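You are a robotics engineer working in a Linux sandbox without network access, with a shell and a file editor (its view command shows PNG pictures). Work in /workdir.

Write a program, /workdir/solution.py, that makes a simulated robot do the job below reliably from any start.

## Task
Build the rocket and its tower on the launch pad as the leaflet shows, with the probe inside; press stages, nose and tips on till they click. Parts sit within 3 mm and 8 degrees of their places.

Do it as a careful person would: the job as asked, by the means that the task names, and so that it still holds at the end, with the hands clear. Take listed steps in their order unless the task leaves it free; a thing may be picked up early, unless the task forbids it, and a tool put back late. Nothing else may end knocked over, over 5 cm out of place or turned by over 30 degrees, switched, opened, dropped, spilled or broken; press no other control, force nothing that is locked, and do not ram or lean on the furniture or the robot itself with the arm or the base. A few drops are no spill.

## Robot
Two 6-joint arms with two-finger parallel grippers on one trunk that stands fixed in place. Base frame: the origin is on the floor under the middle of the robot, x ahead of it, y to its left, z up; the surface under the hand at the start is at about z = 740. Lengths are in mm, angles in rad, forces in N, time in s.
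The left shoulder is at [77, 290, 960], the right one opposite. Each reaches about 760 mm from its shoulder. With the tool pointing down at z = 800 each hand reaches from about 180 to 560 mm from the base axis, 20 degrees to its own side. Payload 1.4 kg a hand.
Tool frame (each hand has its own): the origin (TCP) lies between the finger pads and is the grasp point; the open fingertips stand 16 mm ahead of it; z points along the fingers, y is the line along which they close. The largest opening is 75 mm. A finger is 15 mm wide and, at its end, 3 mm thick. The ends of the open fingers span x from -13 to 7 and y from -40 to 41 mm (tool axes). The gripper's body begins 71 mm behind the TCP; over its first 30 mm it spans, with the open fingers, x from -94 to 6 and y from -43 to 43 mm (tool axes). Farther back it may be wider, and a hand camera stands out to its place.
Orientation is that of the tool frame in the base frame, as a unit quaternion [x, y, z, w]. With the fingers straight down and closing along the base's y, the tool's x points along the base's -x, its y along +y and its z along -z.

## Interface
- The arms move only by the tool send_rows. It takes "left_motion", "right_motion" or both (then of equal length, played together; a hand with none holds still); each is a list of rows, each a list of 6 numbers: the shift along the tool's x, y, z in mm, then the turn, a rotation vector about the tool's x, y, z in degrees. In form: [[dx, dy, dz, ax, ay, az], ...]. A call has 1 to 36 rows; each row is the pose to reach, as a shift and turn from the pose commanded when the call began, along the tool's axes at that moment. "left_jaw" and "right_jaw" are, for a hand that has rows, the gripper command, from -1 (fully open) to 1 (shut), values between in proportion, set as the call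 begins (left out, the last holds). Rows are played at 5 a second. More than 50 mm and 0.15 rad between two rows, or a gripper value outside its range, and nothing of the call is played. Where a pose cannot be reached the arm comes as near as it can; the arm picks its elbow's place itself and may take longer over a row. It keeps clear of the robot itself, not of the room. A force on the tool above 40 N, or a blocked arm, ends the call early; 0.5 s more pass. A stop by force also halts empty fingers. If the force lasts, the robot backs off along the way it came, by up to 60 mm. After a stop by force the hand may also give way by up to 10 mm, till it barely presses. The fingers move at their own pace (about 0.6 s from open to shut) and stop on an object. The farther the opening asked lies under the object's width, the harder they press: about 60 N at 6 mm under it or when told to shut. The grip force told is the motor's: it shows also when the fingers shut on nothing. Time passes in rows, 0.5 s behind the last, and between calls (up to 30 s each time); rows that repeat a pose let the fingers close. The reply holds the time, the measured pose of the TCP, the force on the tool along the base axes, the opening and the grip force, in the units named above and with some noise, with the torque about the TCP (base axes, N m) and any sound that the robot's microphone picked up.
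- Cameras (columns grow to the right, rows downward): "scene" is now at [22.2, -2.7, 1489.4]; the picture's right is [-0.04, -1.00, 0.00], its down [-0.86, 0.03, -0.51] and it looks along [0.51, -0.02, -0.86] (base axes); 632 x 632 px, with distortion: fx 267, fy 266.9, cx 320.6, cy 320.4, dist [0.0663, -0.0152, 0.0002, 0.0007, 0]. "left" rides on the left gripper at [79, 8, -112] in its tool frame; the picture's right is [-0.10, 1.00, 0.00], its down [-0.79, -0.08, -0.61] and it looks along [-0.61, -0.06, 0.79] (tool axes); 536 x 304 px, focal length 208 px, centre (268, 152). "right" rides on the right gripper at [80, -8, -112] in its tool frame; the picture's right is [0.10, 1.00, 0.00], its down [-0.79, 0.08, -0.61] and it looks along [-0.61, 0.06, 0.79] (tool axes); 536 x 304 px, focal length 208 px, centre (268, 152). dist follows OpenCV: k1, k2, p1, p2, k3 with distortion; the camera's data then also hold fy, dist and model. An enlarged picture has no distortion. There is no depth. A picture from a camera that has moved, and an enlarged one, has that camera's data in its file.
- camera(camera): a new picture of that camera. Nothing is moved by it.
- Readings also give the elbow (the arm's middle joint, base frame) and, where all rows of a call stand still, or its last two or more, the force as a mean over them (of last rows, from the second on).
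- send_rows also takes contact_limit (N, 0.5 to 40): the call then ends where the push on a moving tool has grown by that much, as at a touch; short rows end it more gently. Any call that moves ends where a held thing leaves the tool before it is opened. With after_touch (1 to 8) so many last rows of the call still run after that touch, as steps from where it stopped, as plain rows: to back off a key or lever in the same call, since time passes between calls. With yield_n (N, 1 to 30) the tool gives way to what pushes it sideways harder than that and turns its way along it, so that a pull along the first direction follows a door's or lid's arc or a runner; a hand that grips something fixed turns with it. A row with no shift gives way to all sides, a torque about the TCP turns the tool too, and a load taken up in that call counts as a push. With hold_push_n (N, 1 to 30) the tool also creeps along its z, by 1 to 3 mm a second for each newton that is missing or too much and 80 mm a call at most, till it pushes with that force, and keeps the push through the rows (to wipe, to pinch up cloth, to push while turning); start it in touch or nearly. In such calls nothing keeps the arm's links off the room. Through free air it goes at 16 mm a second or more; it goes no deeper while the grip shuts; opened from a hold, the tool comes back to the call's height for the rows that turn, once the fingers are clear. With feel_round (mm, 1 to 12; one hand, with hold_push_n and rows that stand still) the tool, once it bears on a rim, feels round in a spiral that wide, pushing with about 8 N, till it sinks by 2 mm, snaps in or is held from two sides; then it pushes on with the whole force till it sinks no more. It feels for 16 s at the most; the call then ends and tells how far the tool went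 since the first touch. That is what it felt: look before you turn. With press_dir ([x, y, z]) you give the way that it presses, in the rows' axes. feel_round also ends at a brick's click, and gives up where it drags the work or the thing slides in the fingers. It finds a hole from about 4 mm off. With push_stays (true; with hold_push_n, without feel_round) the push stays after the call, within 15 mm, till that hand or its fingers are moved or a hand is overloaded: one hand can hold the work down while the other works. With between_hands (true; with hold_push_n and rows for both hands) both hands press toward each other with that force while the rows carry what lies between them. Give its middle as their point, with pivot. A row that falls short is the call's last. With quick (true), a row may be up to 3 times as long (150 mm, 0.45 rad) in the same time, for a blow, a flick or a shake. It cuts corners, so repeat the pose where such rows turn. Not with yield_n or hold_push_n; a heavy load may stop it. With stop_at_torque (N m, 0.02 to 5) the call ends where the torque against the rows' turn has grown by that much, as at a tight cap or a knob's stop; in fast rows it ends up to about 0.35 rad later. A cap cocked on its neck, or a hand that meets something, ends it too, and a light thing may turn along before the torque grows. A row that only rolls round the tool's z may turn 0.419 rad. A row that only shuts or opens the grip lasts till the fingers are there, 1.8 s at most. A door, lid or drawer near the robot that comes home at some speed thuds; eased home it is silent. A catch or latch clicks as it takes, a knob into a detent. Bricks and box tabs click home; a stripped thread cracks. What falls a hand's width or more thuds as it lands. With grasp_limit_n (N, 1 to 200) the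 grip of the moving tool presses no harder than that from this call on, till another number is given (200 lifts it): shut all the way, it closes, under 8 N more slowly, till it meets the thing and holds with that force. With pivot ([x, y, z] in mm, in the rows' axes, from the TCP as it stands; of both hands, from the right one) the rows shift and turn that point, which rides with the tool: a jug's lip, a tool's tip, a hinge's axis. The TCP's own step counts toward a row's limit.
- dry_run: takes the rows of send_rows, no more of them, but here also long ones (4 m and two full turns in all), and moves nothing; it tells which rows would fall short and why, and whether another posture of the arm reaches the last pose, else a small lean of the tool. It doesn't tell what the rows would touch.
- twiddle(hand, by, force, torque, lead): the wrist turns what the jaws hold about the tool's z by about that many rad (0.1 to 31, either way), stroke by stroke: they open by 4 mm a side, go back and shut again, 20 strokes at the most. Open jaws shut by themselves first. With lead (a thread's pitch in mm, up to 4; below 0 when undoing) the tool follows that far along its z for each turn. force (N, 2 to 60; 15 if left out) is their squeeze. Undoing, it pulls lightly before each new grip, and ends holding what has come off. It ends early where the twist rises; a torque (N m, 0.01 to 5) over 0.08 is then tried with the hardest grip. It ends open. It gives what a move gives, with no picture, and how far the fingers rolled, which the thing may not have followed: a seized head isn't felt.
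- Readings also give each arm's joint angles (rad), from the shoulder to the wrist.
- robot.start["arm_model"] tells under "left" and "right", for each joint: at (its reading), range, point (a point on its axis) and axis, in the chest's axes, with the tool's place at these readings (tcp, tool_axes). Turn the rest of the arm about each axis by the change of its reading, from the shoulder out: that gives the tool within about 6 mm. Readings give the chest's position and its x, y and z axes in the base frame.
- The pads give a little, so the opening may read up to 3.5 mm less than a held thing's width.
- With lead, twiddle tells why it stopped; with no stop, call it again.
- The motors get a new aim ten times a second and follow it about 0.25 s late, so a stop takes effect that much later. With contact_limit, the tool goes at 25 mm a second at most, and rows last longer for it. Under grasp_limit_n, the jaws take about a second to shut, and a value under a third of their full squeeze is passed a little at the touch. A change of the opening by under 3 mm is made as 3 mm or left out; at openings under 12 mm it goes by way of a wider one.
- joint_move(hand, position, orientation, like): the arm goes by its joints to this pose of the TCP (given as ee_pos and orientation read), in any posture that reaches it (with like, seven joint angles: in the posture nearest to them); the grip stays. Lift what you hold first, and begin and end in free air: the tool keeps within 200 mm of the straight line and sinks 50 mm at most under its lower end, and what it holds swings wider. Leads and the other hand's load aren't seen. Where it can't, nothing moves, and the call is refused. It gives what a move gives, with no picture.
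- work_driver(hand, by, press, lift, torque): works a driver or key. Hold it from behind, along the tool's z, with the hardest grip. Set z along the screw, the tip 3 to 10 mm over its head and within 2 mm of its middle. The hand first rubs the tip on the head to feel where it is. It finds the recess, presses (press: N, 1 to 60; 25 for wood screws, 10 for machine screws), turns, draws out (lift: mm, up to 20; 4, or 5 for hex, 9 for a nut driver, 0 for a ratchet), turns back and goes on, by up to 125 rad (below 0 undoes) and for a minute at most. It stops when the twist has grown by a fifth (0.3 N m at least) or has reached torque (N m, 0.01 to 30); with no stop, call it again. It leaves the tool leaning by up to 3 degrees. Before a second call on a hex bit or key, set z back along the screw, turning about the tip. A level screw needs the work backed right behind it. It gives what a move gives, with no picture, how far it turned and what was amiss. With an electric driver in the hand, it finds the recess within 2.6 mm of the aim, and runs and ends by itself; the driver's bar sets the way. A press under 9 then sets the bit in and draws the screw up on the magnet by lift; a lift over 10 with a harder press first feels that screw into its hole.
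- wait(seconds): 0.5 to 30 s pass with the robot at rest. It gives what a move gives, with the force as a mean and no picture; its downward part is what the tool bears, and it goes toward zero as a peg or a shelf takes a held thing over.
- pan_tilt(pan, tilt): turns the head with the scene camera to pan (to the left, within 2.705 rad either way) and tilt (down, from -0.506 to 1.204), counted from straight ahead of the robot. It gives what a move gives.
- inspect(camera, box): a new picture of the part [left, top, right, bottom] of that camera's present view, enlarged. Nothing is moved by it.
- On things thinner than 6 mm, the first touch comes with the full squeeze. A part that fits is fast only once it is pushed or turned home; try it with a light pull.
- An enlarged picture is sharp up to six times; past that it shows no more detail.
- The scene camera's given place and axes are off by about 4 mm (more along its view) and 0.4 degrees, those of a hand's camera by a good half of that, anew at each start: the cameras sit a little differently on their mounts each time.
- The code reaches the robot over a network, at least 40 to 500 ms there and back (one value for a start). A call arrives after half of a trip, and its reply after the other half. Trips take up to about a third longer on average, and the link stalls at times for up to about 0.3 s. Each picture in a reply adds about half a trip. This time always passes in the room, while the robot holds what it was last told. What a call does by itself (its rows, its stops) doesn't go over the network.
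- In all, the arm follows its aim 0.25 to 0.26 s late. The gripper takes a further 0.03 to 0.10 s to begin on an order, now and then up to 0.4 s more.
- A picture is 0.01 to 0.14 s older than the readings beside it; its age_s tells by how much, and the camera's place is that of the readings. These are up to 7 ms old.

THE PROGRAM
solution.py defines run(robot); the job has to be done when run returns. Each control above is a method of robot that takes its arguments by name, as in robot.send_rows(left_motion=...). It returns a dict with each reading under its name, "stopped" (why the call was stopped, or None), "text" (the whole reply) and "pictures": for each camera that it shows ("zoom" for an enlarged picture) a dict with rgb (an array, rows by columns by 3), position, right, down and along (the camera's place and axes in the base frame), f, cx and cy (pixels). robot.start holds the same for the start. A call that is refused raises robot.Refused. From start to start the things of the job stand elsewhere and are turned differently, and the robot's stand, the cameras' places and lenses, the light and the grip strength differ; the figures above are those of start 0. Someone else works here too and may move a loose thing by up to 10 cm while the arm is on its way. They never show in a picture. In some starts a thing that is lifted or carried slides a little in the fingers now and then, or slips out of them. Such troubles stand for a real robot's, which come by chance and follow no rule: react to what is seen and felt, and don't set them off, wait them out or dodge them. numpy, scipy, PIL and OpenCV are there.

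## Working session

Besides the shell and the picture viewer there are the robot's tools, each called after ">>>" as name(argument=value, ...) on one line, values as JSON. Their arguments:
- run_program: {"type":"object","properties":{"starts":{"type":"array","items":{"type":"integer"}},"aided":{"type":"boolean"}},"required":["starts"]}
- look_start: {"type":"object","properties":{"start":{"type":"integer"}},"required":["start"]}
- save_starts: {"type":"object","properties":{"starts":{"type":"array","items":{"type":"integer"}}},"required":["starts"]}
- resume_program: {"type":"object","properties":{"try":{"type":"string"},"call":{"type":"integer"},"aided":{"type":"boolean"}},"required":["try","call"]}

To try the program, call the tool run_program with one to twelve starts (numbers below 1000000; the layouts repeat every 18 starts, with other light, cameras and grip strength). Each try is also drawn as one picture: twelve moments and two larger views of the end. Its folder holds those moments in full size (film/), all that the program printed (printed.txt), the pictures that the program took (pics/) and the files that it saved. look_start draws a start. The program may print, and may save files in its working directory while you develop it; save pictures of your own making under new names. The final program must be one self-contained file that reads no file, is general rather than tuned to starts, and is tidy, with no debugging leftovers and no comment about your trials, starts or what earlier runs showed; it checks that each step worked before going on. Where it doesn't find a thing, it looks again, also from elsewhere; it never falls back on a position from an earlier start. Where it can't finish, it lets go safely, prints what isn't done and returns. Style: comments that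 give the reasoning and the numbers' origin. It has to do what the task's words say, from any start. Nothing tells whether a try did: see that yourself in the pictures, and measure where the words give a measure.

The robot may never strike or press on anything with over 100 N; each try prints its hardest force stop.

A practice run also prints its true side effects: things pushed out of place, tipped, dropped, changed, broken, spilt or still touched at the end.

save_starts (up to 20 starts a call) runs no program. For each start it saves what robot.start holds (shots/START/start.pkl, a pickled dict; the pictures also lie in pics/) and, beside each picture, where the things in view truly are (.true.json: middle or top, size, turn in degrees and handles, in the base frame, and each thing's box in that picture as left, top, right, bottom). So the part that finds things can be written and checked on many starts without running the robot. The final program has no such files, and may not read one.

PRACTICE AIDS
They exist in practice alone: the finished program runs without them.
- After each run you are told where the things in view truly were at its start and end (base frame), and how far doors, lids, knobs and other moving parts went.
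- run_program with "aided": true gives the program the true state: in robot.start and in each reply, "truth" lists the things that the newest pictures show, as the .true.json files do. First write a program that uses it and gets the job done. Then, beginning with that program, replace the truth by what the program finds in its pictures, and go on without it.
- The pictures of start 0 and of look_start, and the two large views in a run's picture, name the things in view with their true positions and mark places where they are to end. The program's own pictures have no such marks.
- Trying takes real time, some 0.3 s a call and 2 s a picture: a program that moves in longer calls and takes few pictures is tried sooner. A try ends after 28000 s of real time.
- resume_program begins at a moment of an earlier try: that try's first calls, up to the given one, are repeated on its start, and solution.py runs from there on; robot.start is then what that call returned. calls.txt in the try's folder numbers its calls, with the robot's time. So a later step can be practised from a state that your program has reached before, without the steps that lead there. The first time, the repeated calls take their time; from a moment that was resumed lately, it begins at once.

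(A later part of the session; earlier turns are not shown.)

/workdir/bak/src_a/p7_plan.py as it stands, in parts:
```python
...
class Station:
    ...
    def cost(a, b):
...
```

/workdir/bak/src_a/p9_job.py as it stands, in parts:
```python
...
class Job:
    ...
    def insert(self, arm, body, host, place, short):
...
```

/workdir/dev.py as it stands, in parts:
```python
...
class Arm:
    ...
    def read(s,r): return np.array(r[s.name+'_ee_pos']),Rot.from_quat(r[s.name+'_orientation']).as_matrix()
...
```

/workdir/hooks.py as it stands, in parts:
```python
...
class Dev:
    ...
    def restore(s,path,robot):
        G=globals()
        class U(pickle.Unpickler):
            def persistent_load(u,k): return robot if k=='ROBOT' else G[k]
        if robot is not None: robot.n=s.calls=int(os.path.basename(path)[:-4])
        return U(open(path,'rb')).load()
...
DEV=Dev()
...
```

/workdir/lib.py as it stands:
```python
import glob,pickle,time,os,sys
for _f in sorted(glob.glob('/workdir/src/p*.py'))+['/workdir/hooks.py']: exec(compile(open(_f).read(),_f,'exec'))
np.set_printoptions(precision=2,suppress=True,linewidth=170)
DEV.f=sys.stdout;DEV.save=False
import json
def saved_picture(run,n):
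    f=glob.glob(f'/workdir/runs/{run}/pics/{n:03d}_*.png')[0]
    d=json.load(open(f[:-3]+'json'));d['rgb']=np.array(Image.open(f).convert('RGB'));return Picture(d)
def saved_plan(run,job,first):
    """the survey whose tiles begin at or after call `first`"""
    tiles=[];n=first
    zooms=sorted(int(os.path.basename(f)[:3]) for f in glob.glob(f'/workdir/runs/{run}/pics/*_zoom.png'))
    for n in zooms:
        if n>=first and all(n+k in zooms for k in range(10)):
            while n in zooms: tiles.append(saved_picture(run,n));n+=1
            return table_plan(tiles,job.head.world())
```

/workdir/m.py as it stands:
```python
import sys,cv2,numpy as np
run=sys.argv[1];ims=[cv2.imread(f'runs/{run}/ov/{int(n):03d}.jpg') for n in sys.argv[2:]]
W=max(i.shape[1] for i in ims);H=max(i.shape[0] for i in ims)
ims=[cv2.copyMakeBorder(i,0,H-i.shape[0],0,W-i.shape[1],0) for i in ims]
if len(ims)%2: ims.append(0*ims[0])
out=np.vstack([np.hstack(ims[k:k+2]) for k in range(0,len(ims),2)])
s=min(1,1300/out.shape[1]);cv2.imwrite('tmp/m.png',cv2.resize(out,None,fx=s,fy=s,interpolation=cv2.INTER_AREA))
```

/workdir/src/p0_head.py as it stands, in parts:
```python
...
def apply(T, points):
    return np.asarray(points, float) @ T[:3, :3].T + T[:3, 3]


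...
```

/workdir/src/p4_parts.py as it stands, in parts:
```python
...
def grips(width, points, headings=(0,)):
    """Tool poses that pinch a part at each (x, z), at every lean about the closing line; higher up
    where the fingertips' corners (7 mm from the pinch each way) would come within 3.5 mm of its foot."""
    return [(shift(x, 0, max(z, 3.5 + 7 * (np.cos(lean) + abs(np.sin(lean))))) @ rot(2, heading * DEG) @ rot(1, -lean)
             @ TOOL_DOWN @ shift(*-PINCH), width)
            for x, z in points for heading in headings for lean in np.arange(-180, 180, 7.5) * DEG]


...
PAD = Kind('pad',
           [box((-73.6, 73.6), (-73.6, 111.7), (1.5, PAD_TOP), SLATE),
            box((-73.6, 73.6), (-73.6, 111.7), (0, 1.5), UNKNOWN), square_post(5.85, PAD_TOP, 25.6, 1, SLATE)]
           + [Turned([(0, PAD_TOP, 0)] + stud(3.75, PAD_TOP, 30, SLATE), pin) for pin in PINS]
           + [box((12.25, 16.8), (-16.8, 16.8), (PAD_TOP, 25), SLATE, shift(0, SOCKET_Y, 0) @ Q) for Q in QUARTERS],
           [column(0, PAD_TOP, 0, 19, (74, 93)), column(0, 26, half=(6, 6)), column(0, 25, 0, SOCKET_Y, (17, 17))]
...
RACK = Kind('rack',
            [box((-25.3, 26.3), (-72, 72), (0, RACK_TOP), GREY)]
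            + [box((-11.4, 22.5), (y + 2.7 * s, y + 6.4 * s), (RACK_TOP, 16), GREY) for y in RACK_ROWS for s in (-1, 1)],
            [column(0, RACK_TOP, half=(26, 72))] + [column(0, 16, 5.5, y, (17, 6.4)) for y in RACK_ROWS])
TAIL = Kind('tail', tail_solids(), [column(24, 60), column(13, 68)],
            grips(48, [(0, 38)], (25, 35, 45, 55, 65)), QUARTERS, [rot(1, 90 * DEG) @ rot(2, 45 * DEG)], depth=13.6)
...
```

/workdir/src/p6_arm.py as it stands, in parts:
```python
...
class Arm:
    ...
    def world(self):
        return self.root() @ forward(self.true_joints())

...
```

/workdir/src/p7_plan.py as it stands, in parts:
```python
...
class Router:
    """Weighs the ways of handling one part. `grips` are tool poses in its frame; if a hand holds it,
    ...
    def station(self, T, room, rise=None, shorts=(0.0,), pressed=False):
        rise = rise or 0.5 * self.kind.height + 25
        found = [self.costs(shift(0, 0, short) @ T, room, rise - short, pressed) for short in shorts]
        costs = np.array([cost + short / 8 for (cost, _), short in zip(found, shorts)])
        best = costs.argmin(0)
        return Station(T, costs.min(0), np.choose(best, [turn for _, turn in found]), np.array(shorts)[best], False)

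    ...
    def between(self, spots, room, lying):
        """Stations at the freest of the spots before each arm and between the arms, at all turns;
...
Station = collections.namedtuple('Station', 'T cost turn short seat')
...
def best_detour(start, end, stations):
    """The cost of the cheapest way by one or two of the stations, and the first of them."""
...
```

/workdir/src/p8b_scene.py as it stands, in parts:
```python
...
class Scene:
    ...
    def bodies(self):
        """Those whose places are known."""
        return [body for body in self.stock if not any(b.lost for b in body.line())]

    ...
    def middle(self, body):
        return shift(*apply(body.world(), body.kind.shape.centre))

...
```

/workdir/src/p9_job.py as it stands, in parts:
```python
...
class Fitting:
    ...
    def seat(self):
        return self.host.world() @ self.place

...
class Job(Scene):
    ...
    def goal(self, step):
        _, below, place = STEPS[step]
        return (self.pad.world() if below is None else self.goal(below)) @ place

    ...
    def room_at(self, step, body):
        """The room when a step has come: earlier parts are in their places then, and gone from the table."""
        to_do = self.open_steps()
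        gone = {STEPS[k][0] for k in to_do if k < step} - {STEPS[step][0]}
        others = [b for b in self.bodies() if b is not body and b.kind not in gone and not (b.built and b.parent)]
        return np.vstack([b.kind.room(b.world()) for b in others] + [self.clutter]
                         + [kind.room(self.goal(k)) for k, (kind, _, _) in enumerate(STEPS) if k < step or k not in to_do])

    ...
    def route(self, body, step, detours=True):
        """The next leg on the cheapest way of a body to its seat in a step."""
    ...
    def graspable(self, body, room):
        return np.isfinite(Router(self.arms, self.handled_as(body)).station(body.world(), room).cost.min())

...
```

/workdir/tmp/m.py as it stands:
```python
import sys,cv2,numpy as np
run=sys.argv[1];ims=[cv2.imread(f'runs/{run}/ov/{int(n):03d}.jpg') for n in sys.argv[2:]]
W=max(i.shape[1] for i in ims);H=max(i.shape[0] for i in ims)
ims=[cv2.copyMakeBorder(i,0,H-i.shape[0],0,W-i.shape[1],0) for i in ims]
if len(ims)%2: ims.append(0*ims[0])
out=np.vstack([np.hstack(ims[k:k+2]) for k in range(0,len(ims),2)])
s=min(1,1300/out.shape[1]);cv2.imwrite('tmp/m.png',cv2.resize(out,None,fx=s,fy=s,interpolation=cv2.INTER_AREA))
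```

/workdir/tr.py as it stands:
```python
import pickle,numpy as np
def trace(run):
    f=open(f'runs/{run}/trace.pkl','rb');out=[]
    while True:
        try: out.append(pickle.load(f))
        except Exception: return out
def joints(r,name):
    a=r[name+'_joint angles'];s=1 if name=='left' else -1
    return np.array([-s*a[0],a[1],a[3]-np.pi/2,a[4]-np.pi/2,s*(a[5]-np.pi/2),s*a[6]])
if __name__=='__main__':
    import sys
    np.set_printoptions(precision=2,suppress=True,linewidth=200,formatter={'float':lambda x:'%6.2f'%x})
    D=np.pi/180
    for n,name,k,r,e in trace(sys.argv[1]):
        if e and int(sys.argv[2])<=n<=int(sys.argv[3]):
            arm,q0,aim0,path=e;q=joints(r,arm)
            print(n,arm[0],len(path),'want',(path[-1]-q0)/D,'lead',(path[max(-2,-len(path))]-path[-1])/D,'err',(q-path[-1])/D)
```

>>> run_program(starts=[1,2,3,4,7,8,9,10], aided=true)

```text
start 1: the program ran to its end; ended at 1183 s after 376 calls; force stops 0; side effects: rocket tank on the floor; picture: runs/042_start1/film.png
truly, at the start (base frame, mm): rocket tail middle [572.0, 213.0, 774.0], turned 104.0 degrees; rocket fin middle [257.0, -30.0, 766.0], turned 3.0 degrees; rocket fin middle [259.0, -66.0, 766.0], turned 3.0 degrees; rocket fin middle [261.0, -102.0, 766.0], turned 3.0 degrees; rocket fin middle [262.0, -138.0, 766.0], turned 3.0 degrees; space probe middle [321.0, 286.0, 755.0], turned 7.0 degrees; side booster middle [591.0, 21.0, 777.0], turned 64.0 degrees; side booster middle [365.0, -322.0, 777.0], turned -29.0 degrees; side booster middle [465.0, -183.0, 777.0], turned 54.0 degrees; side booster middle [349.0, -235.0, 777.0], turned 104.0 degrees; launch tower middle [389.0, 141.0, 817.0], turned -123.0 degrees; tower arm middle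 [500.0, -271.0, 746.0], turned -80.0 degrees; lower tank middle [323.0, 206.0, 767.0], turned -141.0 degrees; tapered collar middle [483.0, 237.0, 755.0], turned 127.0 degrees; upper tank middle [367.0, 403.0, 759.0], turned -17.0 degrees; nose cone middle [579.0, -71.0, 758.0], turned -125.0 degrees
truly, at the end (base frame, mm): rocket tail middle [460.0, -69.0, 787.0], turned 0.0 degrees; rocket fin middle [257.0, -30.0, 766.0], turned 3.0 degrees; rocket fin middle [259.0, -66.0, 766.0], turned 3.0 degrees; rocket fin middle [261.0, -102.0, 766.0], turned 3.0 degrees; rocket fin middle [262.0, -138.0, 766.0], turned 3.0 degrees; side booster middle [591.0, 21.0, 777.0], turned 64.0 degrees; side booster middle [365.0, -322.0, 777.0], turned -29.0 degrees; side booster middle [465.0, -183.0, 777.0], turned 54.0 degrees; side booster middle [349.0, -235.0, 777.0], turned 104.0 degrees; launch tower middle [389.0, 141.0, 817.0], turned -123.0 degrees; tower arm middle [500.0, -271.0, 746.0], turned -80.0 degrees; tapered collar middle [483.0, 237.0, 755.0], turned 127.0 degrees; upper tank middle [367.0, 403.0, 759.0], turned -17.0 degrees; nose cone middle [579.0, -71.0, 758.0], turned -125.0 degrees; booster tip middle [490.0, -384.0, 754.0], turned -155.0 degrees; booster tip middle [251.0, -202.0, 754.0], turned -93.0 degrees
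Setback: the tail has slipped out
Setback: the tail is not in the hand
Setback: DROP lower tank
Setback: the lower tank is not in the hand
Setback: no way is found to fit the lower tank
Setback: no way is found to fit the lower tank
Setback: no way is found to fit the lower tank
Setback: no way is found to fit the lower tank
FAILED 13 lower tank
drops [0, 13]

start 2: the program ran to its end; ended at 978 s after 370 calls; force stops 0; side effects: rocket tank on the floor; picture: runs/042_start2/film.png
truly, at the start (base frame, mm): rocket tail middle [414.0, 274.0, 774.0], turned -117.0 degrees; rocket fin middle [388.0, 50.0, 766.0], turned 5.0 degrees; rocket fin middle [391.0, 14.0, 766.0], turned 5.0 degrees; rocket fin middle [395.0, -22.0, 766.0], turned 5.0 degrees; rocket fin middle [398.0, -58.0, 766.0], turned 5.0 degrees; space probe middle [571.0, 379.0, 755.0], turned -130.0 degrees; side booster middle [442.0, 187.0, 777.0], turned -172.0 degrees; side booster middle [478.0, -358.0, 777.0], turned -128.0 degrees; side booster middle [629.0, -155.0, 777.0], turned 139.0 degrees; side booster middle [439.0, -185.0, 777.0], turned 38.0 degrees; launch tower middle [604.0, 164.0, 817.0], turned -110.0 degrees; tower arm middle [514.0, -181.0, 746.0], turned -143.0 degrees; lower tank middle [579.0, 248.0, 767.0], turned 119.0 degrees; tapered collar middle [372.0, 355.0, 755.0], turned 100.0 degrees; upper tank middle [373.0, 174.0, 759.0], turned 162.0 degrees; nose cone middle [629.0, 362.0, 758.0], turned -114.0 degrees
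truly, at the end (base frame, mm): rocket tail middle [560.0, -19.0, 787.0], turned -180.0 degrees; rocket fin middle [388.0, 50.0, 766.0], turned 5.0 degrees; rocket fin middle [391.0, 14.0, 766.0], turned 5.0 degrees; rocket fin middle [395.0, -22.0, 766.0], turned 5.0 degrees; rocket fin middle [398.0, -58.0, 766.0], turned 5.0 degrees; space probe middle [571.0, 379.0, 755.0], turned -130.0 degrees; side booster middle [478.0, -358.0, 777.0], turned -128.0 degrees; side booster middle [629.0, -155.0, 777.0], turned 139.0 degrees; side booster middle [439.0, -185.0, 777.0], turned 38.0 degrees; launch tower middle [604.0, 164.0, 817.0], turned -110.0 degrees; tower arm middle [514.0, -181.0, 746.0], turned -143.0 degrees; tapered collar middle [372.0, 355.0, 755.0], turned 100.0 degrees; upper tank middle [373.0, 174.0, 759.0], turned 162.0 degrees; nose cone middle [629.0, 362.0, 758.0], turned -114.0 degrees; booster tip middle [388.0, -177.0, 754.0], turned 104.0 degrees; booster tip middle [594.0, -285.0, 754.0], turned -124.0 degrees
Setback: DROP tail
Setback: the tail is not in the hand
Setback: the tail is not where it was
Setback: the tail is not where it was
Setback: the tail is not where it was
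Setback: DROP lower tank
Setback: the lower tank is not in the hand
Setback: no way is found to fit the lower tank
Setback: no way is found to fit the lower tank
Setback: no way is found to fit the lower tank
Setback: no way is found to fit the lower tank
FAILED 13 lower tank
drops [0, 13]

start 3: the program ran to its end; ended at 1192 s after 297 calls; force stops 0; side effects: rocket tail on the floor; picture: runs/042_start3/film.png
truly, at the start (base frame, mm): rocket tail middle [393.0, 367.0, 774.0], turned 170.0 degrees; rocket fin middle [359.0, -21.0, 766.0], turned 9.0 degrees; rocket fin middle [365.0, -56.0, 766.0], turned 9.0 degrees; rocket fin middle [370.0, -92.0, 766.0], turned 9.0 degrees; rocket fin middle [376.0, -128.0, 766.0], turned 9.0 degrees; space probe middle [414.0, 128.0, 755.0], turned 142.0 degrees; side booster middle [428.0, -266.0, 777.0], turned 51.0 degrees; side booster middle [621.0, -9.0, 777.0], turned -119.0 degrees; side booster middle [357.0, -266.0, 777.0], turned 15.0 degrees; side booster middle [394.0, -332.0, 777.0], turned 106.0 degrees; launch tower middle [607.0, 119.0, 817.0], turned -114.0 degrees; tower arm middle [543.0, -222.0, 746.0], turned -34.0 degrees; lower tank middle [576.0, 392.0, 767.0], turned -126.0 degrees; tapered collar middle [320.0, 121.0, 755.0], turned -90.0 degrees; upper tank middle [628.0, 179.0, 759.0], turned 27.0 degrees; nose cone middle [507.0, 156.0, 758.0], turned -142.0 degrees
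truly, at the end (base frame, mm): rocket tail middle [355.0, 535.0, 34.0], turned -161.0 degrees; rocket fin middle [359.0, -21.0, 766.0], turned 9.0 degrees; rocket fin middle [365.0, -56.0, 766.0], turned 9.0 degrees; rocket fin middle [370.0, -92.0, 766.0], turned 9.0 degrees; rocket fin middle [376.0, -128.0, 766.0], turned 9.0 degrees; space probe middle [414.0, 128.0, 755.0], turned 142.0 degrees; side booster middle [428.0, -266.0, 777.0], turned 51.0 degrees; side booster middle [621.0, -9.0, 777.0], turned -119.0 degrees; side booster middle [357.0, -266.0, 777.0], turned 15.0 degrees; launch tower middle [607.0, 119.0, 817.0], turned -114.0 degrees; tower arm middle [543.0, -222.0, 746.0], turned -34.0 degrees; lower tank middle [576.0, 392.0, 767.0], turned -126.0 degrees; tapered collar middle [320.0, 121.0, 755.0], turned -90.0 degrees; upper tank middle [628.0, 179.0, 759.0], turned 27.0 degrees; nose cone middle [507.0, 156.0, 758.0], turned -142.0 degrees; booster tip middle [338.0, -386.0, 754.0], turned 178.0 degrees
Setback: DROP tail
Setback: the tail is not in the hand
Setback: no way is found to fit the tail
Setback: no way is found to fit the tail
Setback: no way is found to fit the tail
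Setback: no way is found to fit the tail
FAILED 0 tail
drops [0]

start 4: the program ran to its end; ended at 254 s after 80 calls; force stops 0; side effects: rocket fin is still touched; picture: runs/042_start4/film.png
truly, at the start (base frame, mm): rocket tail middle [303.0, 76.0, 774.0], turned 105.0 degrees; rocket fin middle [211.0, -80.0, 766.0], turned 8.0 degrees; rocket fin middle [217.0, -116.0, 766.0], turned 8.0 degrees; rocket fin middle [222.0, -152.0, 766.0], turned 8.0 degrees; rocket fin middle [227.0, -187.0, 766.0], turned 8.0 degrees; space probe middle [498.0, 254.0, 755.0], turned 124.0 degrees; side booster middle [301.0, -201.0, 777.0], turned 129.0 degrees; side booster middle [476.0, -265.0, 777.0], turned 67.0 degrees; side booster middle [403.0, -586.0, 777.0], turned -76.0 degrees; side booster middle [242.0, -372.0, 777.0], turned 133.0 degrees; launch tower middle [482.0, 74.0, 817.0], turned -118.0 degrees; tower arm middle [401.0, -269.0, 746.0], turned 139.0 degrees; lower tank middle [378.0, 111.0, 767.0], turned 15.0 degrees; tapered collar middle [301.0, 284.0, 755.0], turned 54.0 degrees; upper tank middle [290.0, 156.0, 759.0], turned 176.0 degrees; nose cone middle [295.0, -11.0, 758.0], turned -58.0 degrees
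truly, at the end (base frame, mm): rocket tail middle [248.0, -87.0, 770.0], turned 98.0 degrees; rocket fin middle [216.0, -119.0, 766.0], turned 9.0 degrees; rocket fin middle [222.0, -152.0, 766.0], turned 8.0 degrees; rocket fin middle [227.0, -188.0, 766.0], turned 8.0 degrees; space probe middle [498.0, 254.0, 755.0], turned 124.0 degrees; side booster middle [301.0, -201.0, 777.0], turned 129.0 degrees; side booster middle [476.0, -265.0, 777.0], turned 67.0 degrees; side booster middle [403.0, -586.0, 777.0], turned -76.0 degrees; side booster middle [242.0, -372.0, 777.0], turned 133.0 degrees; launch tower middle [482.0, 74.0, 817.0], turned -118.0 degrees; tower arm middle [401.0, -269.0, 746.0], turned 139.0 degrees; lower tank middle [378.0, 111.0, 767.0], turned 15.0 degrees; tapered collar middle [301.0, 284.0, 755.0], turned 54.0 degrees; upper tank middle [290.0, 156.0, 759.0], turned 176.0 degrees; nose cone middle [174.0, -8.0, 758.0], turned -17.0 degrees; booster tip middle [478.0, -473.0, 754.0], turned -91.0 degrees
Setback: DROP tail
Setback: the tail is not in the hand
Setback: no way is found to fit the tail
Setback: no way is found to fit the tail
Setback: no way is found to fit the tail
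Setback: no way is found to fit the tail
FAILED 0 tail
drops [0]

start 7: the program ran to its end; ended at 143 s after 47 calls; force stops 0; side effects: none; picture: runs/042_start7/film.png
truly, at the start (base frame, mm): rocket tail middle [307.0, 127.0, 774.0], turned -125.0 degrees; rocket fin middle [214.0, 12.0, 766.0], turned 34.0 degrees; rocket fin middle [234.0, -18.0, 766.0], turned 34.0 degrees; rocket fin middle [254.0, -48.0, 766.0], turned 34.0 degrees; rocket fin middle [273.0, -78.0, 766.0], turned 34.0 degrees; space probe middle [534.0, 118.0, 755.0], turned 82.0 degrees; side booster middle [363.0, -201.0, 777.0], turned -5.0 degrees; side booster middle [453.0, -246.0, 777.0], turned 166.0 degrees; side booster middle [206.0, -229.0, 777.0], turned 85.0 degrees; side booster middle [524.0, -148.0, 777.0], turned 32.0 degrees; launch tower middle [484.0, 162.0, 817.0], turned -116.0 degrees; tower arm middle [525.0, -350.0, 746.0], turned -115.0 degrees; lower tank middle [401.0, 115.0, 767.0], turned 74.0 degrees; tapered collar middle [520.0, 283.0, 755.0], turned -177.0 degrees; upper tank middle [261.0, 321.0, 759.0], turned 170.0 degrees; nose cone middle [535.0, -54.0, 758.0], turned 98.0 degrees
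truly, at the end (base frame, mm): rocket tail middle [314.0, 160.0, 764.0], turned 26.0 degrees; rocket fin middle [214.0, 12.0, 766.0], turned 34.0 degrees; rocket fin middle [234.0, -18.0, 766.0], turned 34.0 degrees; rocket fin middle [254.0, -48.0, 766.0], turned 34.0 degrees; rocket fin middle [273.0, -78.0, 766.0], turned 34.0 degrees; space probe middle [534.0, 118.0, 755.0], turned 82.0 degrees; side booster middle [363.0, -201.0, 777.0], turned -5.0 degrees; side booster middle [453.0, -246.0, 777.0], turned 166.0 degrees; side booster middle [206.0, -229.0, 777.0], turned 85.0 degrees; side booster middle [524.0, -148.0, 777.0], turned 32.0 degrees; launch tower middle [484.0, 162.0, 817.0], turned -116.0 degrees; tower arm middle [525.0, -350.0, 746.0], turned -115.0 degrees; lower tank middle [401.0, 115.0, 767.0], turned 74.0 degrees; tapered collar middle [520.0, 283.0, 755.0], turned -177.0 degrees; upper tank middle [261.0, 321.0, 759.0], turned 170.0 degrees; nose cone middle [535.0, -54.0, 758.0], turned 98.0 degrees
Setback: DROP tail
Setback: the tail is not in the hand
Setback: no way is found to fit the tail
Setback: no way is found to fit the tail
Setback: no way is found to fit the tail
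Setback: no way is found to fit the tail
FAILED 0 tail
drops [0]

start 8: the program ran to its end; ended at 1029 s after 268 calls; force stops 0; side effects: rocket tail on the floor; picture: runs/042_start8/film.png
truly, at the start (base frame, mm): rocket tail middle [350.0, 298.0, 774.0], turned -97.0 degrees; rocket fin middle [301.0, 18.0, 766.0], turned 13.0 degrees; rocket fin middle [309.0, -17.0, 766.0], turned 13.0 degrees; rocket fin middle [317.0, -52.0, 766.0], turned 13.0 degrees; rocket fin middle [325.0, -87.0, 766.0], turned 13.0 degrees; space probe middle [252.0, 257.0, 755.0], turned -45.0 degrees; side booster middle [336.0, -185.0, 777.0], turned -150.0 degrees; side booster middle [401.0, -259.0, 777.0], turned -175.0 degrees; side booster middle [273.0, -299.0, 777.0], turned -62.0 degrees; side booster middle [392.0, -360.0, 777.0], turned -156.0 degrees; launch tower middle [473.0, 121.0, 817.0], turned -74.0 degrees; tower arm middle [503.0, -315.0, 746.0], turned 172.0 degrees; lower tank middle [447.0, 206.0, 767.0], turned -26.0 degrees; tapered collar middle [394.0, 417.0, 755.0], turned -51.0 degrees; upper tank middle [552.0, 228.0, 759.0], turned 160.0 degrees; nose cone middle [539.0, 125.0, 758.0], turned 131.0 degrees
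truly, at the end (base frame, mm): rocket fin middle [301.0, 18.0, 766.0], turned 13.0 degrees; rocket fin middle [309.0, -17.0, 766.0], turned 13.0 degrees; rocket fin middle [317.0, -52.0, 766.0], turned 13.0 degrees; rocket fin middle [325.0, -87.0, 766.0], turned 13.0 degrees; space probe middle [252.0, 257.0, 755.0], turned -45.0 degrees; side booster middle [336.0, -185.0, 777.0], turned -150.0 degrees; side booster middle [401.0, -259.0, 777.0], turned -175.0 degrees; side booster middle [273.0, -299.0, 777.0], turned -62.0 degrees; side booster middle [392.0, -360.0, 777.0], turned -156.0 degrees; launch tower middle [473.0, 121.0, 817.0], turned -74.0 degrees; tower arm middle [503.0, -315.0, 746.0], turned 172.0 degrees; lower tank middle [473.0, 193.0, 767.0], turned -31.0 degrees; tapered collar middle [394.0, 417.0, 755.0], turned -51.0 degrees; nose cone middle [539.0, 125.0, 758.0], turned 131.0 degrees; booster tip middle [519.0, -247.0, 754.0], turned 70.0 degrees; booster tip middle [511.0, -412.0, 754.0], turned 56.0 degrees
Setback: DROP tail
Setback: the tail is not in the hand
Setback: no way is found to fit the tail
Setback: no way is found to fit the tail
Setback: no way is found to fit the tail
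Setback: no way is found to fit the tail
FAILED 0 tail
drops [0]

start 9: the program ran to its end; ended at 135 s after 55 calls; force stops 0; side effects: none; picture: runs/042_start9/film.png
truly, at the start (base frame, mm): rocket tail middle [698.0, 159.0, 774.0], turned -31.0 degrees; rocket fin middle [381.0, 99.0, 766.0], turned 6.0 degrees; rocket fin middle [385.0, 64.0, 766.0], turned 6.0 degrees; rocket fin middle [389.0, 28.0, 766.0], turned 6.0 degrees; rocket fin middle [393.0, -8.0, 766.0], turned 6.0 degrees; space probe middle [455.0, 126.0, 755.0], turned 95.0 degrees; side booster middle [425.0, -164.0, 777.0], turned -119.0 degrees; side booster middle [429.0, -416.0, 777.0], turned 16.0 degrees; side booster middle [470.0, -320.0, 777.0], turned 97.0 degrees; side booster middle [521.0, -352.0, 777.0], turned 92.0 degrees; launch tower middle [564.0, 237.0, 817.0], turned -97.0 degrees; tower arm middle [525.0, -103.0, 746.0], turned 8.0 degrees; lower tank middle [666.0, 332.0, 767.0], turned -98.0 degrees; tapered collar middle [442.0, 388.0, 755.0], turned 33.0 degrees; upper tank middle [324.0, 170.0, 759.0], turned 5.0 degrees; nose cone middle [391.0, 250.0, 758.0], turned 163.0 degrees
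truly, at the end (base frame, mm): rocket tail middle [669.0, 218.0, 764.0], turned 149.0 degrees; rocket fin middle [381.0, 99.0, 766.0], turned 6.0 degrees; rocket fin middle [385.0, 64.0, 766.0], turned 6.0 degrees; rocket fin middle [389.0, 28.0, 766.0], turned 6.0 degrees; rocket fin middle [393.0, -8.0, 766.0], turned 6.0 degrees; space probe middle [455.0, 126.0, 755.0], turned 95.0 degrees; side booster middle [425.0, -164.0, 777.0], turned -119.0 degrees; side booster middle [429.0, -416.0, 777.0], turned 16.0 degrees; side booster middle [470.0, -320.0, 777.0], turned 97.0 degrees; side booster middle [521.0, -352.0, 777.0], turned 92.0 degrees; launch tower middle [564.0, 237.0, 817.0], turned -97.0 degrees; tower arm middle [525.0, -103.0, 746.0], turned 8.0 degrees; lower tank middle [666.0, 332.0, 767.0], turned -98.0 degrees; tapered collar middle [442.0, 388.0, 755.0], turned 33.0 degrees; upper tank middle [324.0, 170.0, 759.0], turned 5.0 degrees; nose cone middle [391.0, 250.0, 758.0], turned 163.0 degrees
Setback: DROP tail
Setback: the tail is not in the hand
Setback: no way is found to fit the tail
Setback: no way is found to fit the tail
Setback: no way is found to fit the tail
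Setback: no way is found to fit the tail
FAILED 0 tail
drops [0]

start 10: the program ran to its end; ended at 426 s after 204 calls; force stops 0; side effects: none; picture: runs/042_start10/film.png
truly, at the start (base frame, mm): rocket tail middle [424.0, 344.0, 774.0], turned 56.0 degrees; rocket fin middle [360.0, 144.0, 766.0], turned -23.0 degrees; rocket fin middle [346.0, 111.0, 766.0], turned -23.0 degrees; rocket fin middle [332.0, 78.0, 766.0], turned -23.0 degrees; rocket fin middle [317.0, 45.0, 766.0], turned -23.0 degrees; space probe middle [624.0, 170.0, 755.0], turned 123.0 degrees; side booster middle [496.0, -276.0, 777.0], turned -25.0 degrees; side booster middle [506.0, -76.0, 777.0], turned -118.0 degrees; side booster middle [577.0, -124.0, 777.0], turned 39.0 degrees; side booster middle [333.0, -120.0, 777.0], turned -86.0 degrees; launch tower middle [456.0, 200.0, 817.0], turned -109.0 degrees; tower arm middle [523.0, -187.0, 746.0], turned 175.0 degrees; lower tank middle [391.0, 257.0, 767.0], turned 150.0 degrees; tapered collar middle [377.0, 441.0, 755.0], turned -3.0 degrees; upper tank middle [576.0, 283.0, 759.0], turned -108.0 degrees; nose cone middle [530.0, 407.0, 758.0], turned -121.0 degrees
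truly, at the end (base frame, mm): rocket tail middle [509.0, 30.0, 787.0], turned 179.0 degrees; rocket fin middle [360.0, 144.0, 766.0], turned -23.0 degrees; rocket fin middle [346.0, 111.0, 766.0], turned -23.0 degrees; rocket fin middle [332.0, 78.0, 766.0], turned -23.0 degrees; rocket fin middle [317.0, 45.0, 766.0], turned -23.0 degrees; space probe middle [624.0, 170.0, 755.0], turned 123.0 degrees; side booster middle [496.0, -276.0, 777.0], turned -25.0 degrees; side booster middle [506.0, -76.0, 777.0], turned -118.0 degrees; side booster middle [577.0, -124.0, 777.0], turned 39.0 degrees; side booster middle [333.0, -120.0, 777.0], turned -86.0 degrees; launch tower middle [444.0, 114.0, 765.0], turned 53.0 degrees; tower arm middle [523.0, -187.0, 746.0], turned 175.0 degrees; lower tank middle [509.0, 30.0, 840.0], turned -104.0 degrees; upper tank middle [576.0, 283.0, 759.0], turned -108.0 degrees; booster tip middle [442.0, -216.0, 754.0], turned 152.0 degrees; booster tip middle [384.0, -15.0, 754.0], turned 86.0 degrees
Setback: DROP tail
Setback: the tail is not in the hand
Setback: DROP tail
Setback: the tail is not in the hand
Setback: the tail is not between the fingers
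Setback: DROP lower tank
Setback: the lower tank is not in the hand
drops [0, 0, 13]
```

```bash
cd /workdir; cat > tmp/t74.py <<'E'
import sys;sys.path.insert(0,'/workdir')
from lib import *
exec(open('body_h.py').read());DO={0:3,13:1}
np.set_printoptions(precision=1,suppress=True,linewidth=200)
first=True
for run in sys.argv[1:]:
    cks=sorted(int(f[:-4]) for f in os.listdir(f'runs/{run}/ck'))
    job=DEV.restore(f'runs/{run}/ck/{cks[-1]}.pkl',None)
    job.skip=set()
    b=next(b for b in job.stock if b.kind is TAIL);T=b.world()
    print(run,cks,'lost',b.lost,'at',apply(T,b.kind.shape.centre),'axis',T[:3,2],'x',T[:3,0])
    room=job.room(b);R=Router(job.arms,TAIL)
    s=R.station(T,room);s0=R.station(T,room[:0]);print('  graspable',np.isfinite(s.cost).sum(1),s.cost.min(1),'in empty room',np.isfinite(s0.cost).sum(1),s0.cost.min(1))
    for o in job.bodies():
        if o is not b and np.linalg.norm((job.middle(o)-job.middle(b))[:2,3])<200:
            print('   ',o.kind.name,job.middle(o)[:2,3],'without it',np.isfinite(R.station(T,job.room(b,o)).cost).sum(),'itself graspable',o.kind not in (PAD,RACK) and job.graspable(o,job.room(o)))
    t=time.time();r=job.route(b,0);print('  route',r.cost,time.time()-t)
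E
OMP_NUM_THREADS=1 python3 tmp/t74.py 042_start4 042_start7 042_start9; grep -n "Q_MIN\b.*=\|Q_MAX\b.*=" src/p2_kinematics.py
```

```text
042_start4 [28, 37, 77, 78, 79, 80] lost False at [243.4 -88.2 769.4] axis [-0.9 -0.3  0.3] x [ 0.2 -0.9 -0.4]
  graspable [28 15] [0.7 1.2] in empty room [38 18] [0.6 1.1]
    pad [ 405.3 -102.1] without it 46 itself graspable False
    rack [ 215.1 -135. ] without it 52 itself graspable False
    fin [ 221.8 -188.8] without it 43 itself graspable False
    fin [ 216.7 -153.1] without it 43 itself graspable True
    fin [ 214.  -122.1] without it 43 itself graspable False
    fin [207.  -81.6] without it 43 itself graspable False
    booster [ 295.3 -202.8] without it 43 itself graspable True
    nose [170.  -9.] without it 43 itself graspable False
  route inf 1.1636936664581299
042_start7 [28, 38, 44, 45, 46, 47] lost False at [316.  155.7 766.6] axis [-0.4  0.9 -0.1] x [-0.9 -0.3  0.4]
  graspable [38 29] [0.5 0.4] in empty room [48 33] [0.5 0.4]
    fin [232.9 -19.2] without it 67 itself graspable True
    fin [213.2  11. ] without it 67 itself graspable True
    lower tank [402.2 112.1] without it 74 itself graspable True
    upper tank [263.7 322.6] without it 70 itself graspable True
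    tower [487.1 159.6] without it 67 itself graspable True
  route inf 1.1375465393066406
042_start9 [27, 39, 55] lost False at [667.9 213.4 763.9] axis [ 0.5  0.9 -0. ] x [-0.8  0.5 -0.2]
  graspable [0 0] [inf inf] in empty room [0 0] [inf inf]
    pad [560.7  47.4] without it 0 itself graspable False
    lower tank [665. 327.] without it 0 itself graspable True
    tower [561.7 233.4] without it 0 itself graspable True
  route inf 0.022649526596069336
6:Q_MIN = np.array([-2.0, -1.5, -1.25, -3.1, -1.53, -2.05])   # the elbow stays 5 degrees from straight
7:Q_MAX = np.array([2.0, 2.05, 1.48, -0.075, 1.53, 2.05])
```

```bash
cd /workdir; cat > tmp/t75.py <<'E'
import sys;sys.path.insert(0,'/workdir')
from lib import *
np.set_printoptions(precision=1,suppress=True,linewidth=200)
for run in sys.argv[1:]:
    cks=sorted(int(f[:-4]) for f in os.listdir(f'runs/{run}/ck'))
    job=DEV.restore(f'runs/{run}/ck/{cks[-1]}.pkl',None)
    b=next(b for b in job.stock if b.kind is TAIL);T=b.world()
    room=job.room(b);later=job.room_at(0,b);R=Router(job.arms,TAIL)
    s=R.station(T,room);end=R.seat(job.goal(0),later)
    lean=np.degrees(np.arctan2(np.hypot(*R.grips[:,:2,2].T)*np.sign(np.cross(R.grips[:,:3,1],R.grips[:,:3,2])[:,2]),-R.grips[:,2,2]))
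    f=lambda st:[sorted(set(lean[np.isfinite(c)].round().astype(int).tolist())) for c in st.cost]
    print(run,'start',f(s),'\n end',f(end))
    st=R.between(job.spots,np.vstack([room,later]),TAIL.rests[1:])
    for up in (1,0):
        for p in sorted({tuple(apply(x.T,TAIL.shape.centre)[:2].round(-1)) for x in st}):
            c=[x.cost for x in st if tuple(apply(x.T,TAIL.shape.centre)[:2].round(-1))==p and (x.T[2,2]>.9)==up]
            if c: print('  ','up' if up else 'lying',np.array(p),[(x[0],x[-1]) if x else None for x in f(Station(0,np.min(c,0),0,0,0))])
    print(best_detour(s,end,st)[0])
E
OMP_NUM_THREADS=1 python3 tmp/t75.py 042_start4 042_start7
```

```text
042_start4 start [[-120, -112, -105, -98, -90, 68, 75, 82, 90, 98, 105], [68, 75, 82, 90, 98, 105]] 
 end [[-68, -60, -53, -45, -38, -30, -23, -22, 7, 15, 23, 30, 38], [-68, -60, -53, -45, -38, -30, -23, -22, -15, -7, 0, 7, 15, 22, 23, 30, 38, 45]]
   up [ 250. -560.] [None, (-60, 45)]
   up [270.  40.] [(-60, 30), (-60, 38)]
   up [310. 420.] [(-60, 45), None]
   up [ 370. -380.] [None, (-60, 45)]
   up [410. 360.] [(-60, 45), None]
   up [510. 380.] [(-60, 45), None]
   up [ 590. -520.] [None, (-60, 45)]
   up [590. 140.] [(-60, 45), (-60, -53)]
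   up [690. 120.] [(-60, -45), None]
   lying [ 250. -560.] [None, (-142, 128)]
   lying [270.  40.] [(-142, 120), (-142, 128)]
   lying [310. 420.] [(-142, 128), None]
   lying [ 370. -380.] [None, (-142, 128)]
   lying [410. 360.] [(-142, 128), None]
   lying [510. 380.] [(-142, 128), None]
   lying [ 590. -520.] [None, (-142, 128)]
   lying [590. 140.] [(-142, 128), (38, 38)]
   lying [690. 120.] [(-142, 53), None]
13.495542209997154
042_start7 start [[53, 60, 68, 75, 82, 90, 98, 105, 112, 120, 128], [-142, -135, -128, -120, -112, -105, -98, -90, 128]] 
 end [[-68, -60, -53, -45, -38, -30, -23, -22, -15, -7, 0, 7, 15, 23, 30, 38, 45], [-68, -60, -53, -45, -38, -30, -23, -22, -15, -7, 0, 7, 15, 22, 23, 30, 38, 45]]
   up [ 230. -360.] [(-53, -53), (-45, 45)]
   up [270. 140.] [(-60, 45), (-60, 45)]
   up [330. 440.] [(-60, 45), None]
   up [390. 280.] [(-60, 45), (-60, -45)]
   up [410. 380.] [(-60, 45), None]
   up [ 490. -520.] [None, (-60, 45)]
   up [550.  40.] [(-53, 23), (-53, -30)]
   up [ 650. -380.] [None, (-60, 45)]
   up [ 650. -280.] [None, (-60, 45)]
   lying [ 230. -360.] [(38, 38), (-135, 128)]
   lying [270. 140.] [(-142, 128), (-142, 128)]
   lying [330. 440.] [(-142, 128), None]
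   lying [390. 280.] [(-142, 128), (-142, 53)]
   lying [410. 380.] [(-142, 128), None]
   lying [ 490. -520.] [None, (-142, 128)]
   lying [550.  40.] [(-142, 112), (-142, 112)]
   lying [ 650. -380.] [None, (-142, 128)]
   lying [ 650. -280.] [None, (-142, 128)]
13.508905901862189
```

```bash
cd /workdir; sed -n '/== DROP tail/,/gripped/p' runs/042_start2/log.txt | grep -v "travel\|orient" | sed 's/ [a-z]*:[0-9]*\/\(0\.[5-9][0-9]\|1.00\)\/[0-9.]*//g' | cut -c1-170 | head -50; python3 - <<'E'
from tr import *
last=None
for n,nm,k,r,e in trace('042_start2'):
    for t in r.get('truth',[]):
        if 'tail' in t['name'] and (c:=(t['centre'],t['tilt'],t.get('turn')))!=last and n<110: print(n,r.get('clock'),c);last=c
E
```

```text
== DROP tail [448.82 293.18 854.39] call 39
    !! heard: thud
!! SETBACK DROP tail
== recover []
!! SETBACK the tail is not in the hand
== recover ['tail']
      pic 11
      pic err tower arm [-3.71 -3.5   0.22] tilt 0.0 0
  found tail [440.62 345.96 763.96] -0.0 was -
      pic 12
      pic err tower arm [-3.82 -3.47  0.22] tilt 0.0 0
== step 0 pick tail left cost 4.21 lean -30 at [441. 389. 771.] seat short 0 t 309 call 55
      pic 13 taill:398/0.38/0.6
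      pic 14 taill:638/0.33/0.8
      pic err tail [-4.21 -4.94 -0.05] tilt 90.42 90
!! SETBACK the tail is not where it was
== recover ['tail']
      pic 15 taill:288/0.41/0.2
      pic 16
      pic err tower arm [-4.09 -3.34  0.22] tilt 0.0 0
== step 0 pick tail left cost 4.21 lean -30 at [441. 389. 771.] seat short 0 t 353 call 71
      pic 17 taill:396/0.37/0.1
      pic 18 taill:638/0.33/1.0
      pic err tail [-4.13 -4.91 -0.06] tilt 90.4 90
!! SETBACK the tail is not where it was
== recover ['tail']
      pic 19 taill:291/0.45/0.3
== step 0 pick tail left cost 4.2 lean -30 at [441. 389. 771.] seat short 0 t 366 call 76
      pic 20 taill:398/0.38/0.4
      pic 21 taill:640/0.33/0.9
      pic err tail [-4.12 -4.81 -0.1 ] tilt 90.36 90
!! SETBACK the tail is not where it was
== recover ['tail']
      pic 22 taill:292/0.41/0.3
  found tail [439.99 345.93 764.05] -0.0 was [440.39 346.19 764.11]
== step 0 pick tail left cost 18.44 lean 7 at [437. 383. 772.] table short 0.0 t 384 call 81
      pic 23
      pic 24
      pic err tail [-4.39 -4.74 -0.14] tilt 90.24 90
  centred after 5 [-1.24 -0.16 -0.23 -1.86 -0.98 -2.65]
  gripped 47.0
1 4.2 ([414.0, 274.0, 774.0], 0, None)
37 102.4 ([412.0, 273.0, 797.0], 0, None)
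39 105.2 ([448.0, 293.0, 888.0], 10, None)
40 106.5 ([440.0, 385.0, 765.0], 86, None)
41 107.3 ([445.0, 385.0, 764.0], 90, None)
93 206.3 ([443.0, 384.0, 787.0], 90, None)
95 217.4 ([455.0, 462.0, 791.0], 89, None)
96 218.3 ([453.0, 461.0, 790.0], 89, None)
97 219.1 ([452.0, 460.0, 790.0], 89, None)
100 221.8 ([453.0, 464.0, 769.0], 90, None)
101 223.4 ([457.0, 464.0, 764.0], 90, None)
```

```bash
cd /workdir; python3 m.py 042_start2 13 14 23 24
```

```text
(no output)
```

View /workdir/tmp/m.png

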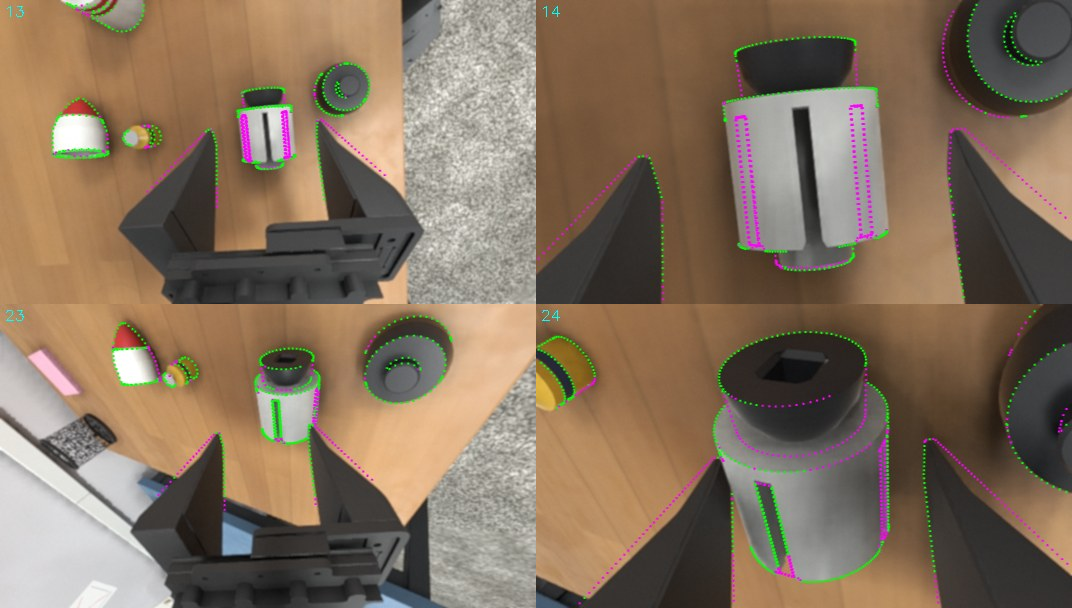

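```bash
cd /workdir && ls && wc -l src/*.py hooks.py body*.py && ls runs | tail -5
```

```text
__pycache__
bak
body.py
body_drop.py
body_h.py
boxfit.py
bundle.py
dev.py
dims.py
ed.py
exp1.py
exp2.py
exp3.py
exp4.py
exp5.py
exp6.py
hooks.py
kin.py
kin_test.py
lib.py
m.py
mk.sh
mk2.sh
mkh.sh
mont.py
pics
plot.py
pv.py
replay.py
resume.sh
resumeh.sh
runs
sc.py
shots
solution.py
src
start0
t1.py
t10.py
t11.py
t2.py
t20.py
t21.py
t22.py
t23.py
t24.py
t25.py
t26.py
t27.py
t28.py
t29.py
t3.py
t30.py
t31.py
t32.py
t33.py
t34.py
t35.py
t36.py
t37.py
t38.py
t39.py
t4.py
t40.py
t41.py
t5.py
t6.py
t7.py
t8.py
t9.py
tiles
tj.py
tmp
tools.py
tr.py
truth.py
turnfit.py
v.sh
    78 src/p0_head.py
   162 src/p1_shapes.py
   120 src/p2_kinematics.py
   162 src/p3_edges.py
   201 src/p4_parts.py
   179 src/p5_belief.py
   320 src/p6_arm.py
   251 src/p7_plan.py
   225 src/p8_find.py
   291 src/p8b_scene.py
   708 src/p9_job.py
    71 hooks.py
     7 body.py
    21 body_drop.py
    49 body_h.py
  2845 total
042_start3
042_start4
042_start7
042_start8
042_start9
```

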